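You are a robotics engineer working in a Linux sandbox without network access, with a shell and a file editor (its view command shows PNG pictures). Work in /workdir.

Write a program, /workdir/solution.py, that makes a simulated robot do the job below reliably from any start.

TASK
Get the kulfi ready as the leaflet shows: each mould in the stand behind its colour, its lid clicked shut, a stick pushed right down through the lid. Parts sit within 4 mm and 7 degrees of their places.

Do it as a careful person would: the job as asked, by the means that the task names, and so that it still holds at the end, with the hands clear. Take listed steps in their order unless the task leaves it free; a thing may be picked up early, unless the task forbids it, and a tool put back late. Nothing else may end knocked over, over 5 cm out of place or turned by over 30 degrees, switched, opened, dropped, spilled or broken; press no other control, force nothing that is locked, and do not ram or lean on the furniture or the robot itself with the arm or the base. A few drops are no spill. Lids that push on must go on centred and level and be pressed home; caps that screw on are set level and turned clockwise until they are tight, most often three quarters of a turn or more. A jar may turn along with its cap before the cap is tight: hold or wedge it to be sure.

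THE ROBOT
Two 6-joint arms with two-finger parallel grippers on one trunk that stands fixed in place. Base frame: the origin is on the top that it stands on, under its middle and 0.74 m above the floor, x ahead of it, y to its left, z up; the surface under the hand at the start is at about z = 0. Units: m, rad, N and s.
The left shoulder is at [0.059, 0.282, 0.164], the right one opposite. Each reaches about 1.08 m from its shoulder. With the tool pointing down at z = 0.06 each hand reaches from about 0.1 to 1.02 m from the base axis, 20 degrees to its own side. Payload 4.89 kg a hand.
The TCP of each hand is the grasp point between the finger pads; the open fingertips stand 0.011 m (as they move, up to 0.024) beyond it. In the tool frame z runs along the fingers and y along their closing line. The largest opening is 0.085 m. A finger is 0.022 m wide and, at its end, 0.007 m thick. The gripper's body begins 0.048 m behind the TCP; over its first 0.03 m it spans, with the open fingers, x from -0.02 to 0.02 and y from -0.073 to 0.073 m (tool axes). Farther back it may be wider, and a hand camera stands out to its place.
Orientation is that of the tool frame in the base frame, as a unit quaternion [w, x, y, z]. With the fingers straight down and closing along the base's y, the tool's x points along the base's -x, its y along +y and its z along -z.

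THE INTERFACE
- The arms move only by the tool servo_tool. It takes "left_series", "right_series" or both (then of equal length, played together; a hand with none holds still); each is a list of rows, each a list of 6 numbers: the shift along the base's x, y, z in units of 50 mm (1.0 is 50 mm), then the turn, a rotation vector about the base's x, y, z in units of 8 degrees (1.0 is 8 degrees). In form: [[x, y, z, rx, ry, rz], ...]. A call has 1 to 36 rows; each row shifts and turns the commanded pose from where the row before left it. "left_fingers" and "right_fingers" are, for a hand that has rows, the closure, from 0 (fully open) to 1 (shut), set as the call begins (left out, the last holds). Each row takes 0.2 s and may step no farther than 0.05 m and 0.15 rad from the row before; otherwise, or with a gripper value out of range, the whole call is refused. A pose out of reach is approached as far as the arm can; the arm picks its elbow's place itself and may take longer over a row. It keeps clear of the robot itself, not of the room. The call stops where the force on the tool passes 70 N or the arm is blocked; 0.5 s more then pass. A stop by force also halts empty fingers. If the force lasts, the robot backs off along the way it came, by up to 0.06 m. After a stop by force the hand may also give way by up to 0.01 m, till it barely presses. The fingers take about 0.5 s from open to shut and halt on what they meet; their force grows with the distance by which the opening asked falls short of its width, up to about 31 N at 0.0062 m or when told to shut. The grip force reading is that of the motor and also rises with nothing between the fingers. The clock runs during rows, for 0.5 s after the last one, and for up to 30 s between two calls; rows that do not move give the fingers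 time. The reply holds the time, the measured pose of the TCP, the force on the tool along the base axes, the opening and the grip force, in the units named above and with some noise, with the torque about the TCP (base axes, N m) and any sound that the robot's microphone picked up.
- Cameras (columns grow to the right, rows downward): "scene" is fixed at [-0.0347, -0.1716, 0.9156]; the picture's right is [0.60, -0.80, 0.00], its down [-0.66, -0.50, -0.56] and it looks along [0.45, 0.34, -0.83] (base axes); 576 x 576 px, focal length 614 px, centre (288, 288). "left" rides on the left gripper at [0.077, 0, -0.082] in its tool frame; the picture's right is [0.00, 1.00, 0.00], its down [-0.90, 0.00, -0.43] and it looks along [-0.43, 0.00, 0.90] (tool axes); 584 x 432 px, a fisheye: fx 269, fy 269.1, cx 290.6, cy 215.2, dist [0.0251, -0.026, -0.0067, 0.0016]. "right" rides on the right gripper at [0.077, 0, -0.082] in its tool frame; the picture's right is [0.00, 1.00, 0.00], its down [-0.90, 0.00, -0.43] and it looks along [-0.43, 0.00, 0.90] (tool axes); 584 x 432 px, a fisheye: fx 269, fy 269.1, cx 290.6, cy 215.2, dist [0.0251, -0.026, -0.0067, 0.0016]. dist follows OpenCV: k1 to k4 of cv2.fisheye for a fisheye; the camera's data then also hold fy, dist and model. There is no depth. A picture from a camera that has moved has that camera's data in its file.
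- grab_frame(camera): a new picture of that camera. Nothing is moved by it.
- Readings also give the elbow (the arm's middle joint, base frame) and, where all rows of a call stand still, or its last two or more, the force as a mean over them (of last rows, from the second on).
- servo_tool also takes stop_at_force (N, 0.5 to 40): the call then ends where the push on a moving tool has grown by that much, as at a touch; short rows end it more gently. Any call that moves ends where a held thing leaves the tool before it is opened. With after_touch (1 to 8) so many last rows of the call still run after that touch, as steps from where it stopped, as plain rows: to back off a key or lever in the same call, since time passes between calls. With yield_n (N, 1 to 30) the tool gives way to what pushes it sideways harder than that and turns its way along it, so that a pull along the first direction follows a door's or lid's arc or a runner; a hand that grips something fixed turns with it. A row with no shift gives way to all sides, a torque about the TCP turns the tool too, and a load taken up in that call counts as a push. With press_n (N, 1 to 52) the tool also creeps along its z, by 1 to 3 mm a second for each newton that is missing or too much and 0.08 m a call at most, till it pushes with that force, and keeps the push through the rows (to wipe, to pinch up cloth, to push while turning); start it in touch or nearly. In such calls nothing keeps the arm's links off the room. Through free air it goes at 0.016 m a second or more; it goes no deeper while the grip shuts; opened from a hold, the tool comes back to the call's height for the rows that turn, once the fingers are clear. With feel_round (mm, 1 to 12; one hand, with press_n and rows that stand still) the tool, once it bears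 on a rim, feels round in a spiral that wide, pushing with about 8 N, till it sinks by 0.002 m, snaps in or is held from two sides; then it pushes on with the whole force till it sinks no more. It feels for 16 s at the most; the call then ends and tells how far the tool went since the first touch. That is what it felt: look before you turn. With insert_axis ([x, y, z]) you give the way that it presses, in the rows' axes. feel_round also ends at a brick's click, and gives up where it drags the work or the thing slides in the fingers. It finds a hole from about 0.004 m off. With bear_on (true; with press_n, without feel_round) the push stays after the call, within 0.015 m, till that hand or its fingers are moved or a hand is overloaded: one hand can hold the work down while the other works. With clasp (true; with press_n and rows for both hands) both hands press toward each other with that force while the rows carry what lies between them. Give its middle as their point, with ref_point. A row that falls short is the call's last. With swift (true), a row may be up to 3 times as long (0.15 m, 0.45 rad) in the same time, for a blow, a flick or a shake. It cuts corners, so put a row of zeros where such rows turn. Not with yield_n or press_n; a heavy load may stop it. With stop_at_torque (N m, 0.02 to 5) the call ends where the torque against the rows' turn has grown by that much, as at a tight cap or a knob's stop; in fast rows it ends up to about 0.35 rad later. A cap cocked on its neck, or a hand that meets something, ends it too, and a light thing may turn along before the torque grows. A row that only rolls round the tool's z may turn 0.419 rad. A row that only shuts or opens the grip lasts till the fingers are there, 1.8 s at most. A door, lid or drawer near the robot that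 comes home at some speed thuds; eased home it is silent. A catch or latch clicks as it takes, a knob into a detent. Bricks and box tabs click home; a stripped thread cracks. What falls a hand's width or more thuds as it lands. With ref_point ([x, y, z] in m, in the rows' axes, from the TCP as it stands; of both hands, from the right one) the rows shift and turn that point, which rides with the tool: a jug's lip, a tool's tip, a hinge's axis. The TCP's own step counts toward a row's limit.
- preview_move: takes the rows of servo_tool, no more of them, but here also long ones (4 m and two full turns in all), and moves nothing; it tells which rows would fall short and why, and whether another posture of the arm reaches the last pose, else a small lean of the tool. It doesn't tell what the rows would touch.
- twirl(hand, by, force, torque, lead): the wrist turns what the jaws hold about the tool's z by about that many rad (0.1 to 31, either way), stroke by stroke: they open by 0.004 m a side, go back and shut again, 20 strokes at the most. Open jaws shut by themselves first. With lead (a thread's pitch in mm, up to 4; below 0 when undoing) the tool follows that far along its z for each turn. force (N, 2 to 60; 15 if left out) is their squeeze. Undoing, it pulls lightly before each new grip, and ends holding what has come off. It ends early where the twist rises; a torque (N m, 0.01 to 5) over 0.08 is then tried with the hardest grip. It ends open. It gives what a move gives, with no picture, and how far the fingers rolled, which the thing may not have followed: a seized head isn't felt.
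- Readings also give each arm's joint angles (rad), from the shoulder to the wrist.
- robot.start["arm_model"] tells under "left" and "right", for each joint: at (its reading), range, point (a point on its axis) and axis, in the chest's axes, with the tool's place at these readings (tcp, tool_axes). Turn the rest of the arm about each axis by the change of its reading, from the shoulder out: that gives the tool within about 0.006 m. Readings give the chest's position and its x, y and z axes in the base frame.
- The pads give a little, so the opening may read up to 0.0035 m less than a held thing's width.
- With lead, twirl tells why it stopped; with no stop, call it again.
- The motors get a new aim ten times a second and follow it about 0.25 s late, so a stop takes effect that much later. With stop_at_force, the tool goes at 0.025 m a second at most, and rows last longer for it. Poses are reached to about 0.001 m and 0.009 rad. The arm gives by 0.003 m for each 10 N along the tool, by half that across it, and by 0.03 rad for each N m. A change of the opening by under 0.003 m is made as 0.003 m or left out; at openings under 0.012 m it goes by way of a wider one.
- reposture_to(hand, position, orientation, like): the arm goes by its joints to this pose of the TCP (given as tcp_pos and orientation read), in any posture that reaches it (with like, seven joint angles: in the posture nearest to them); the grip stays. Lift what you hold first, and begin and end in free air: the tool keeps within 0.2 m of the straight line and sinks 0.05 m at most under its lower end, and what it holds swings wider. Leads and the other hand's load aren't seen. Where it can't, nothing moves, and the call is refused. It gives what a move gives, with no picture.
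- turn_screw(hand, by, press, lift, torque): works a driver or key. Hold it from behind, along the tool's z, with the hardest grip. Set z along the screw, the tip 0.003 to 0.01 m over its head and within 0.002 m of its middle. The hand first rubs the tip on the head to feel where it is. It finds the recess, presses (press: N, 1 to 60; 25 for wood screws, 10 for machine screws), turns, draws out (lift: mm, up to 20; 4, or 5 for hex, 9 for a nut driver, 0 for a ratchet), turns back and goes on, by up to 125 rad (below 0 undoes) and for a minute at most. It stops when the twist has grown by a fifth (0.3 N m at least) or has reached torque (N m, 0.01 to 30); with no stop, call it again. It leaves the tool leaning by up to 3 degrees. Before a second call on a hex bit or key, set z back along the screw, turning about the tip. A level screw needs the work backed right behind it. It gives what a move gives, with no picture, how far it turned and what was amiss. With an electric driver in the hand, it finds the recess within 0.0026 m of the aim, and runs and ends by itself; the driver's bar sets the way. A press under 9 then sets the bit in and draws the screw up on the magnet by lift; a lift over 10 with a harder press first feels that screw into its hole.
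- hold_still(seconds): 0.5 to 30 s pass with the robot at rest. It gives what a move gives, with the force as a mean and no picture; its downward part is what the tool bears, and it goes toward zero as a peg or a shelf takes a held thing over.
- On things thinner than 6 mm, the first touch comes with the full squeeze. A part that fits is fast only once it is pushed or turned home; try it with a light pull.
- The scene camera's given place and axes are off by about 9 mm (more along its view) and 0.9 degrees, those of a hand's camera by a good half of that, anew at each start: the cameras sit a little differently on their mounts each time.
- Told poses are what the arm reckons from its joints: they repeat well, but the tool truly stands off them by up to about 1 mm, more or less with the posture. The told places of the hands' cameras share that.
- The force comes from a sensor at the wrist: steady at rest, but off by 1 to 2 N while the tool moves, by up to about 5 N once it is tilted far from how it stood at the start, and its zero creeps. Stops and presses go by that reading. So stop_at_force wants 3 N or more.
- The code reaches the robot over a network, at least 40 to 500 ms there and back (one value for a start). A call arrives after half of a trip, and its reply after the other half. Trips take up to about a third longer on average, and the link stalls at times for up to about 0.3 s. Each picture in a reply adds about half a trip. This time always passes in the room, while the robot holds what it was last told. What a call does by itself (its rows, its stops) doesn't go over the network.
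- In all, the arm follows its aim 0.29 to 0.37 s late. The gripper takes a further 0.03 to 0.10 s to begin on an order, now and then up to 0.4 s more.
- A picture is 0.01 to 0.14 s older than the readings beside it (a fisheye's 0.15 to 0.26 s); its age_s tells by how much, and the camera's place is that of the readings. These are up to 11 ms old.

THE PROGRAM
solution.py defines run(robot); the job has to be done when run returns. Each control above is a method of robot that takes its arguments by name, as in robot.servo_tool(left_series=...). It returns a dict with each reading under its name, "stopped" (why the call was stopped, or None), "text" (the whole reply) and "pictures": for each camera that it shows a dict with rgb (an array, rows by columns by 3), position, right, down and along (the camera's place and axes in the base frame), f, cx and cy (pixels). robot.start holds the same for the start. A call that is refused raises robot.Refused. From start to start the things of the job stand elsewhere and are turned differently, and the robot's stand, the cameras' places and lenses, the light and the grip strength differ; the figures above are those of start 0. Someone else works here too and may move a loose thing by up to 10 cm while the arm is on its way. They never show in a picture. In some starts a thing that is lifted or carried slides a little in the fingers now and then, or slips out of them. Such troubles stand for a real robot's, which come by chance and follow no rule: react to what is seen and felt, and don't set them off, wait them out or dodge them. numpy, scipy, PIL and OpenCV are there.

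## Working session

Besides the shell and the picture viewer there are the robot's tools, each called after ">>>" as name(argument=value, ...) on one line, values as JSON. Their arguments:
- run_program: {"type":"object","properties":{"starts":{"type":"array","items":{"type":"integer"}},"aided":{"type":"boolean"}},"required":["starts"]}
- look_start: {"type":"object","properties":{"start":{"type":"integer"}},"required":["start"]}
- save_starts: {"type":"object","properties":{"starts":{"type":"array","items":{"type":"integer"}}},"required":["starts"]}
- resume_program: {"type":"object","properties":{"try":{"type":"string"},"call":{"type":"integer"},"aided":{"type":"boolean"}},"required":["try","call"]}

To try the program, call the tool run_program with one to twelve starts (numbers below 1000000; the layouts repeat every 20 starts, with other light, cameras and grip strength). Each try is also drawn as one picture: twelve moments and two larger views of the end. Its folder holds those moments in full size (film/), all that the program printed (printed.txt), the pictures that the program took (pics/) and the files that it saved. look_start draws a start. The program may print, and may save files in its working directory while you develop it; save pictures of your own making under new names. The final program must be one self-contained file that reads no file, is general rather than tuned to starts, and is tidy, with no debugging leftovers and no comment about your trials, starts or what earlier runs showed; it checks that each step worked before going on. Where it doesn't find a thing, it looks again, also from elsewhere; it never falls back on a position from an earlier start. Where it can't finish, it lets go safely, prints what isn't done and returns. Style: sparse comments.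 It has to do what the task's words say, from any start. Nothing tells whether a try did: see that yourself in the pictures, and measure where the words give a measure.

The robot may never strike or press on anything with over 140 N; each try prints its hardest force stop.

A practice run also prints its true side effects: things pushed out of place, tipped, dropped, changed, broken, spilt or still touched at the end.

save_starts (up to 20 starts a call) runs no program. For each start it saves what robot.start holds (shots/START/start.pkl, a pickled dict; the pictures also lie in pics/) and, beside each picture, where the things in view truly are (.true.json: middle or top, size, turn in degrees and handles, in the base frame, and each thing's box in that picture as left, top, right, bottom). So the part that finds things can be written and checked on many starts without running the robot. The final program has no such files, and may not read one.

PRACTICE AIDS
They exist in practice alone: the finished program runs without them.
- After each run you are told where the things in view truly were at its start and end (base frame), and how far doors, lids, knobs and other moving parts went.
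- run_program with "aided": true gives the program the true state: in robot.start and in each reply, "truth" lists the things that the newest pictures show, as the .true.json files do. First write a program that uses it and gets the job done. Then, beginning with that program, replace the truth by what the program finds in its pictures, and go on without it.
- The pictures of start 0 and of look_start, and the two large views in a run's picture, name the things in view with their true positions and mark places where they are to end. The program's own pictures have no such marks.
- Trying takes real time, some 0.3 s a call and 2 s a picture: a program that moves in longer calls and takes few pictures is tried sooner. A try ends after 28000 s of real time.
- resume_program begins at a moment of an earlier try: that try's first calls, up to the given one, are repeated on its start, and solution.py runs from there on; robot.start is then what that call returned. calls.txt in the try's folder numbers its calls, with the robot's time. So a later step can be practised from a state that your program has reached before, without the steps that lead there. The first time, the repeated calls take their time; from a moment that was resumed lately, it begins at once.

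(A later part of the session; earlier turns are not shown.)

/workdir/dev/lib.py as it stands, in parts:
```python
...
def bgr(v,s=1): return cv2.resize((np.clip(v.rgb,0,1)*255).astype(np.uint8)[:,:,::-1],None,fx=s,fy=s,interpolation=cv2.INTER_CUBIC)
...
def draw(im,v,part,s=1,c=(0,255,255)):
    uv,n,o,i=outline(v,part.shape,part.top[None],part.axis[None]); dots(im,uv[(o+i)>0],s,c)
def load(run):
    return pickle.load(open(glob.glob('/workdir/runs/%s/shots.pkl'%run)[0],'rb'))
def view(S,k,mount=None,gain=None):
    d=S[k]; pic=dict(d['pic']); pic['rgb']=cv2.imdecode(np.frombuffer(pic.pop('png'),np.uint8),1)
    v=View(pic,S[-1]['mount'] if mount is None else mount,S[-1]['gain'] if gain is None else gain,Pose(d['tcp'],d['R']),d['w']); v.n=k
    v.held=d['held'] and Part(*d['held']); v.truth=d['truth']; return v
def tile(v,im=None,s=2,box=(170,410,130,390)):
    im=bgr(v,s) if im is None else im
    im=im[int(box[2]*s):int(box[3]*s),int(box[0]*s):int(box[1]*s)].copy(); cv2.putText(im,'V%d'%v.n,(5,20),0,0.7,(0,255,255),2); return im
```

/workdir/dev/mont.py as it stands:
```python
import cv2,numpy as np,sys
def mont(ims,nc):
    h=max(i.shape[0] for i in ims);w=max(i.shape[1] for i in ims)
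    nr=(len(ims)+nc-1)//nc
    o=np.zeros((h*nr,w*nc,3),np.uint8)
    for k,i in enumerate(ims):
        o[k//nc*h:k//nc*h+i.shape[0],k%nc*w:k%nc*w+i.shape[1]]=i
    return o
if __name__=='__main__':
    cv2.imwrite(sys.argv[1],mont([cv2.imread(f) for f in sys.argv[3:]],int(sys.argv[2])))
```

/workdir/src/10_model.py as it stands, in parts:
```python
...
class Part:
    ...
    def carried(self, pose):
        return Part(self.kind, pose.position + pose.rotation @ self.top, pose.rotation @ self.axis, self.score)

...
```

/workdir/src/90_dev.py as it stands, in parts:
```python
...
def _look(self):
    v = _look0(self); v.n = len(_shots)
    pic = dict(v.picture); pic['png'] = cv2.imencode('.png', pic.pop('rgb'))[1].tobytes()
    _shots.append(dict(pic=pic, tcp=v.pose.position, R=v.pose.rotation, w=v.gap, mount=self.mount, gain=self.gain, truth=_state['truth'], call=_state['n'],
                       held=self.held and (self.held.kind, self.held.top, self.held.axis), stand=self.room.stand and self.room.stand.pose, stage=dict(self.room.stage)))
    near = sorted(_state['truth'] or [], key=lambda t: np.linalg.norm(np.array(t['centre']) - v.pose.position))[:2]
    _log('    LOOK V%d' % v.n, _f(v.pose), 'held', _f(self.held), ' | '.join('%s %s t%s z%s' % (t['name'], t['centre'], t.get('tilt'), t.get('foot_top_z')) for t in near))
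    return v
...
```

View /workdir/dev/m1.png

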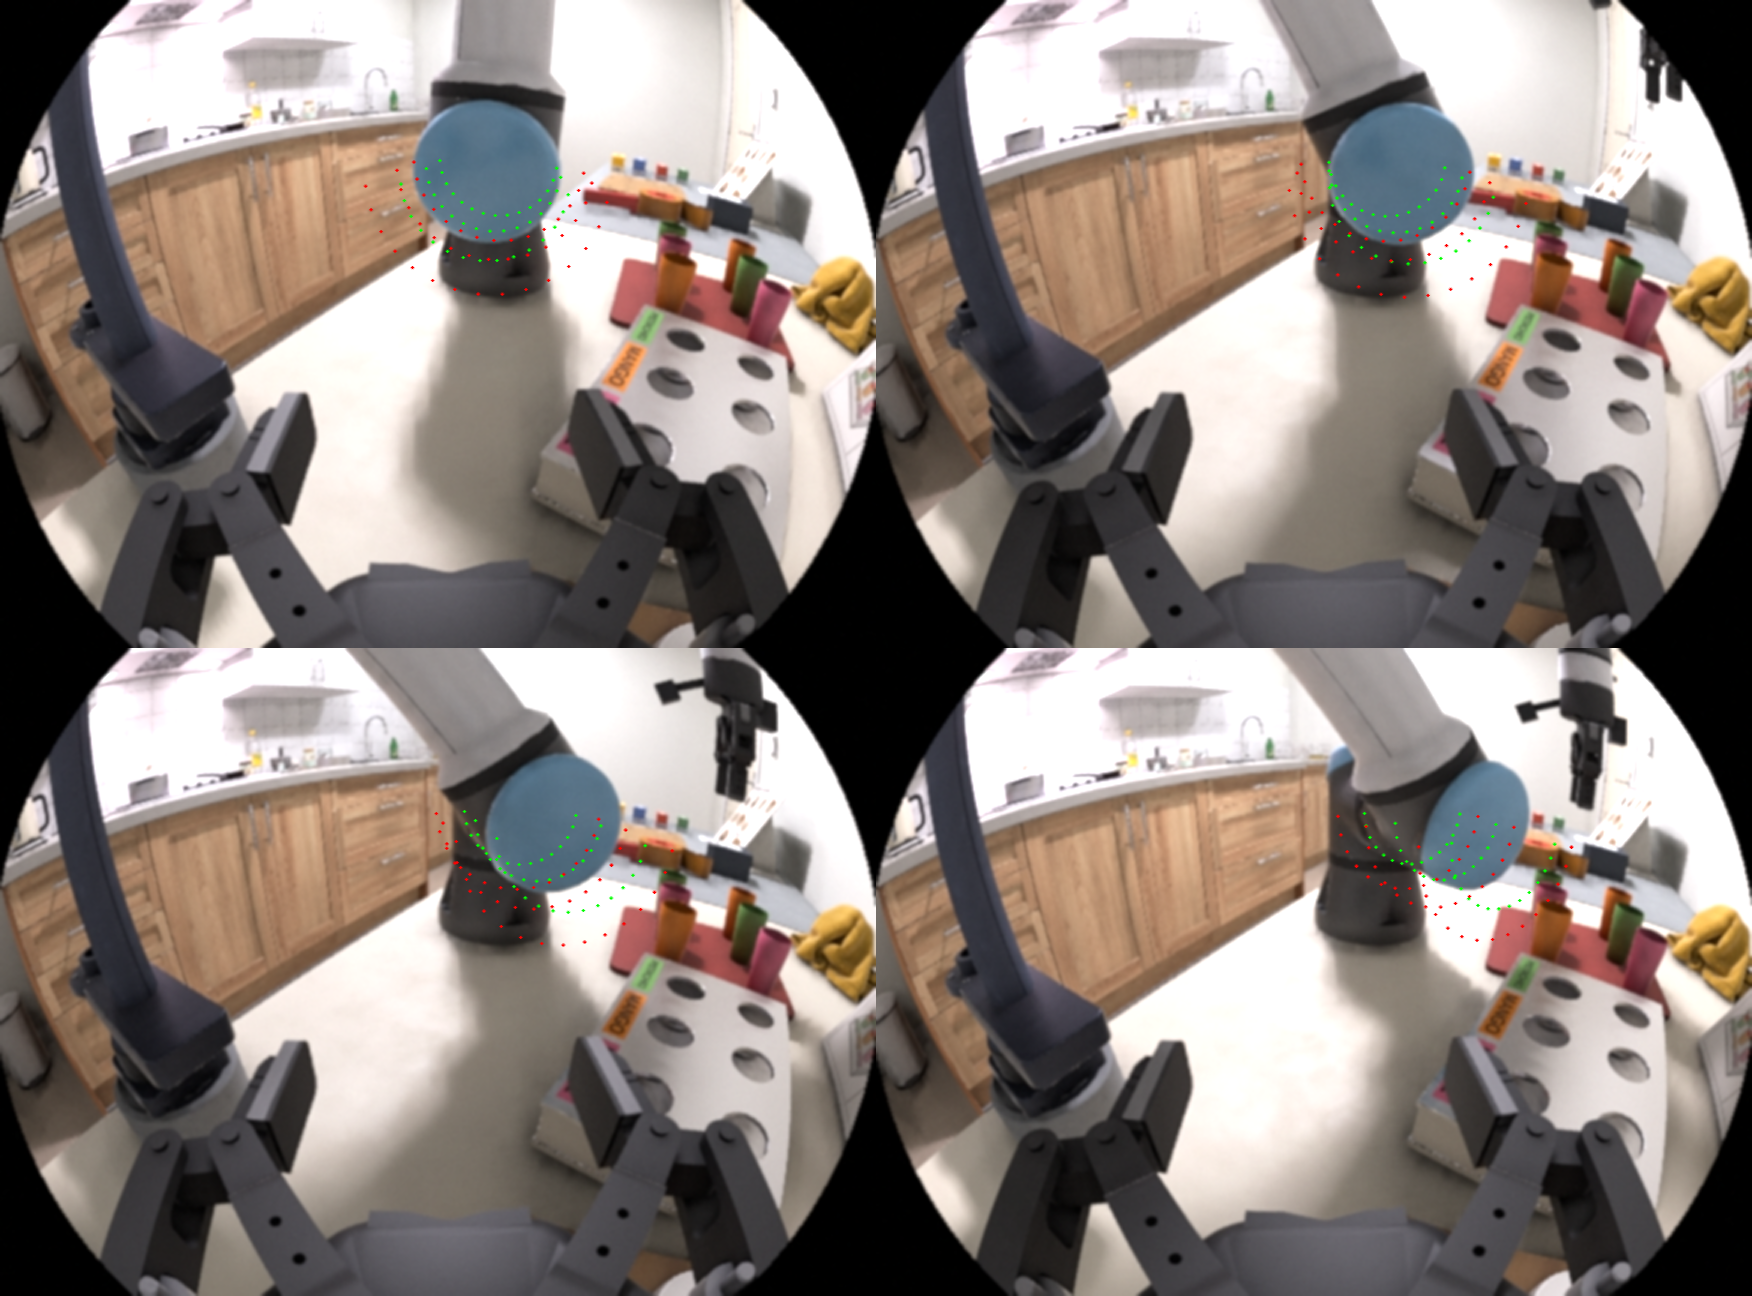

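```bash
cd /workdir && cat > dev/t15.py <<'E'
from lib import *
S=load('007_start3')
for k in range(9,len(S)):
    print(k,[(t['name'][:3],t['centre'][:2],t['tilt']) for t in S[k]['truth'] if 'mould' in t['name'] and 'lid' not in t['name'] and t['centre'][0]<0.26])
st=pickle.load(open('shots/0/start.pkl','rb')); print(st['arm_model']['left'])
E
python3 dev/t15.py; cat runs/007_start3/printed.txt | head; grep -n "blocked\|short" runs/007_start3/calls.txt | head -3 | cut -c1-300; ls runs/007_start3/film
```

```text
9 [('gre', [0.201, 0.51], 0), ('ora', [0.203, 0.358], 0), ('pin', [0.202, 0.434], 0)]
10 [('gre', [0.201, 0.51], 0), ('ora', [0.203, 0.358], 0), ('pin', [0.202, 0.434], 0)]
11 [('gre', [0.201, 0.51], 0), ('ora', [0.204, 0.362], 5), ('pin', [0.202, 0.434], 0)]
12 [('gre', [0.201, 0.51], 0), ('ora', [0.209, 0.361], 0), ('pin', [0.202, 0.434], 0)]
{'at': [0.00663, 0.05131, 0.0, 1.49714, 1.55003, 1.57237, 0.00803], 'range': [[-2.96706, 2.96706], [-1.65806, 1.95477], [0.0, 0.0], [0.03491, 2.86234], [-1.15192, 4.76475], [-2.96706, 2.96706], [-3.05433, 3.05433]], 'point': [[0.06, 0.42, 0.0], [0.0591, 0.282, 0.0], [0.0591, 0.282, 0.0], [0.0817, 0.4129, 0.4245], [0.4736, 0.4102, 0.4332], [0.4728, 0.2833, 0.4332], [0.5729, 0.2827, 0.3334]], 'axis': [[0.0, 0.0, -1.0], [0.0067, 1.0, 0.0], [0.0, 0.0, 0.0], [0.0067, 1.0, 0.0], [-0.0067, -1.0, 0.0], [1.0, -0.0067, 0.0015], [-0.0015, -0.0015, 1.0]], 'slides': [False, False, False, False, False, False, False], 'tcp': [0.5732, 0.283, 0.1913], 'tool_axes': [[-1.0, -0.0014, -0.0015], [-0.0014, 1.0, 0.0015], [0.0015, 0.0015, -1.0]]}
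mould ('green', 1) stopped in row 9 (left hand): the arm was blocked (upper arm on something outside); the commanded pose is now the measured one
mould ('green', 1) no clear way
mould ('green', 1) the arm fell short
00_0s.png
01_8s.png
02_16s.png
03_29s.png
04_39s.png
05_45s.png
06_53s.png
07_58s.png
08_63s.png
09_74s.png
10_83s.png
11_87s.png
```

View /workdir/runs/007_start3/film.png

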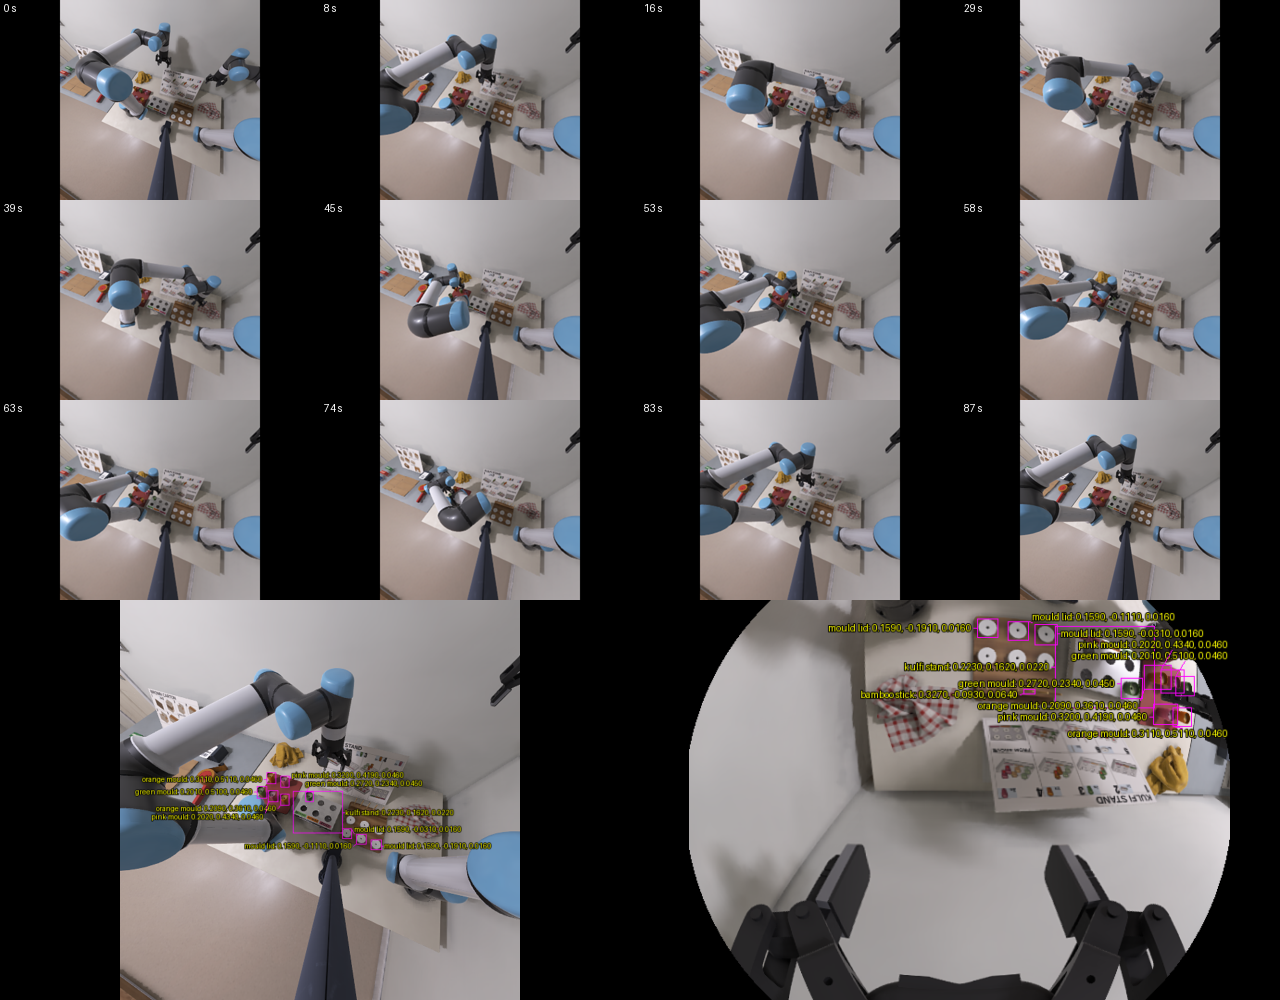

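```bash
cd /workdir && rm dev/extra.py; cat > dev/t15.py <<'E'
from lib import *
ims=[]
for run,ks in (('010_start23',(37,39,40,41,42,43)),('010_start24',(33,34,36,37))):
  S=load(run)
  for k in ks:
    if k>=len(S): continue
    v=view(S,k); im=bgr(v,2)
    if v.held: draw(im,v,v.held.carried(v.pose),2)
    ims.append(tile(v,im,2,(170,410,110,370)))
cv2.imwrite('dev/m1.png',mont(ims[:8],4))
E
python3 dev/t15.py
```

```text
(no output)
```

View /workdir/dev/m1.png

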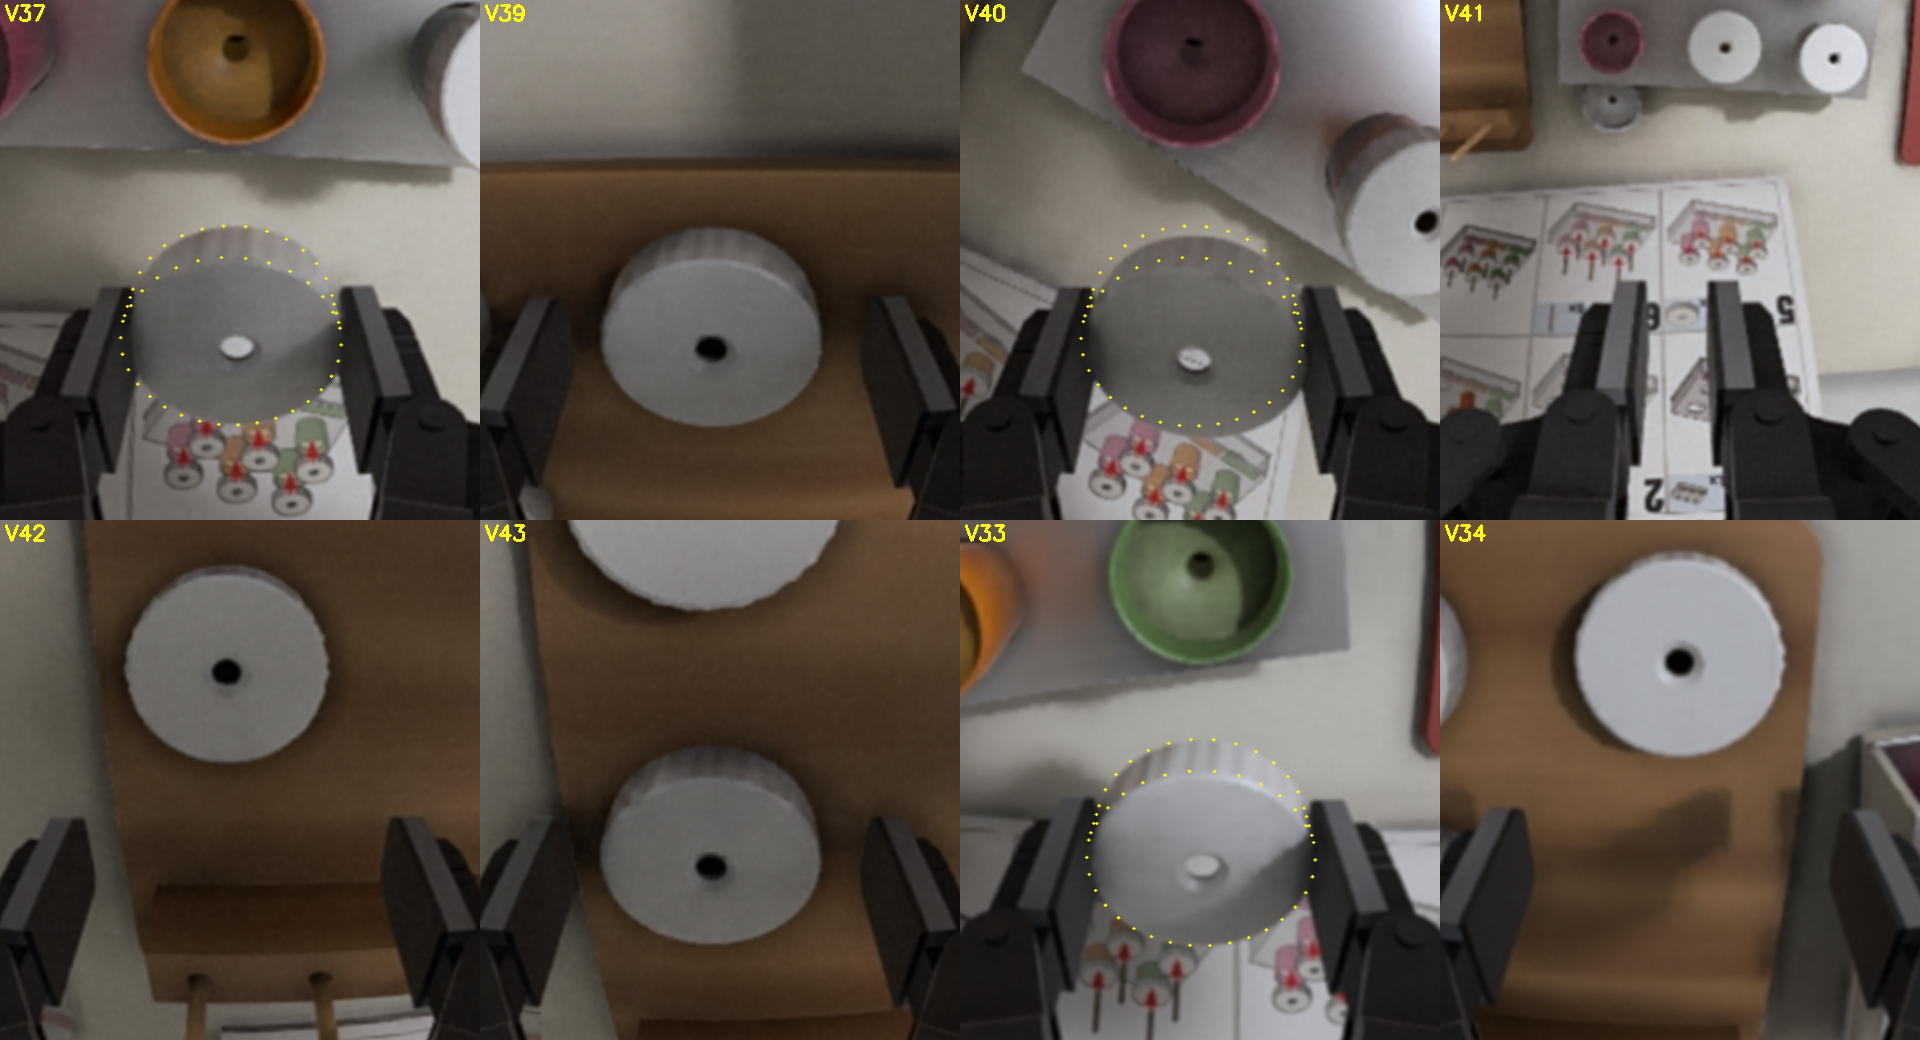

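```bash
cd /workdir && cat > dev/t15.py <<'E'
from lib import *
import json
ims=[]
for s in range(20):
    ims.append(cv2.resize(cv2.imread(glob.glob('shots/%d/pics/*scene.png'%s)[0]),(384,384),interpolation=cv2.INTER_AREA))
    cv2.putText(ims[-1],str(s),(5,20),0,0.7,(0,255,255),2)
cv2.imwrite('dev/m1.png',mont(ims,5))
seen={}
for r in sorted(glob.glob('runs/0*/shots.pkl')):
    st=int(r.split('start')[1].split('/')[0])%20
    for d in pickle.load(open(r,'rb')):
        for t in d['truth'] or []:
            if not any(k in t['name'] for k in ('mould','stick','stand')): seen.setdefault(st,{})[t['name']]=(t['centre'][:2],t.get('foot_top_z',[0,0])[1])
for s in sorted(seen): print(s,seen[s])
E
python3 dev/t15.py | cut -c1-330; grep -c feel_round runs/0{09,10}*/log.txt | tr '\n' ' '
```

```text
runs/009_start10/log.txt:0 runs/009_start11/log.txt:0 runs/009_start12/log.txt:0 runs/009_start16/log.txt:0 runs/009_start3/log.txt:0 runs/009_start9/log.txt:0 runs/010_start21/log.txt:0 runs/010_start23/log.txt:2 runs/010_start24/log.txt:0 runs/010_start26/log.txt:0 runs/010_start28/log.txt:0 runs/010_start32/log.txt:0 runs/010_start33/log.txt:0 runs/010_start34/log.txt:0 runs/010_start37/log.txt:0 runs/010_start39/log.txt:0 
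```

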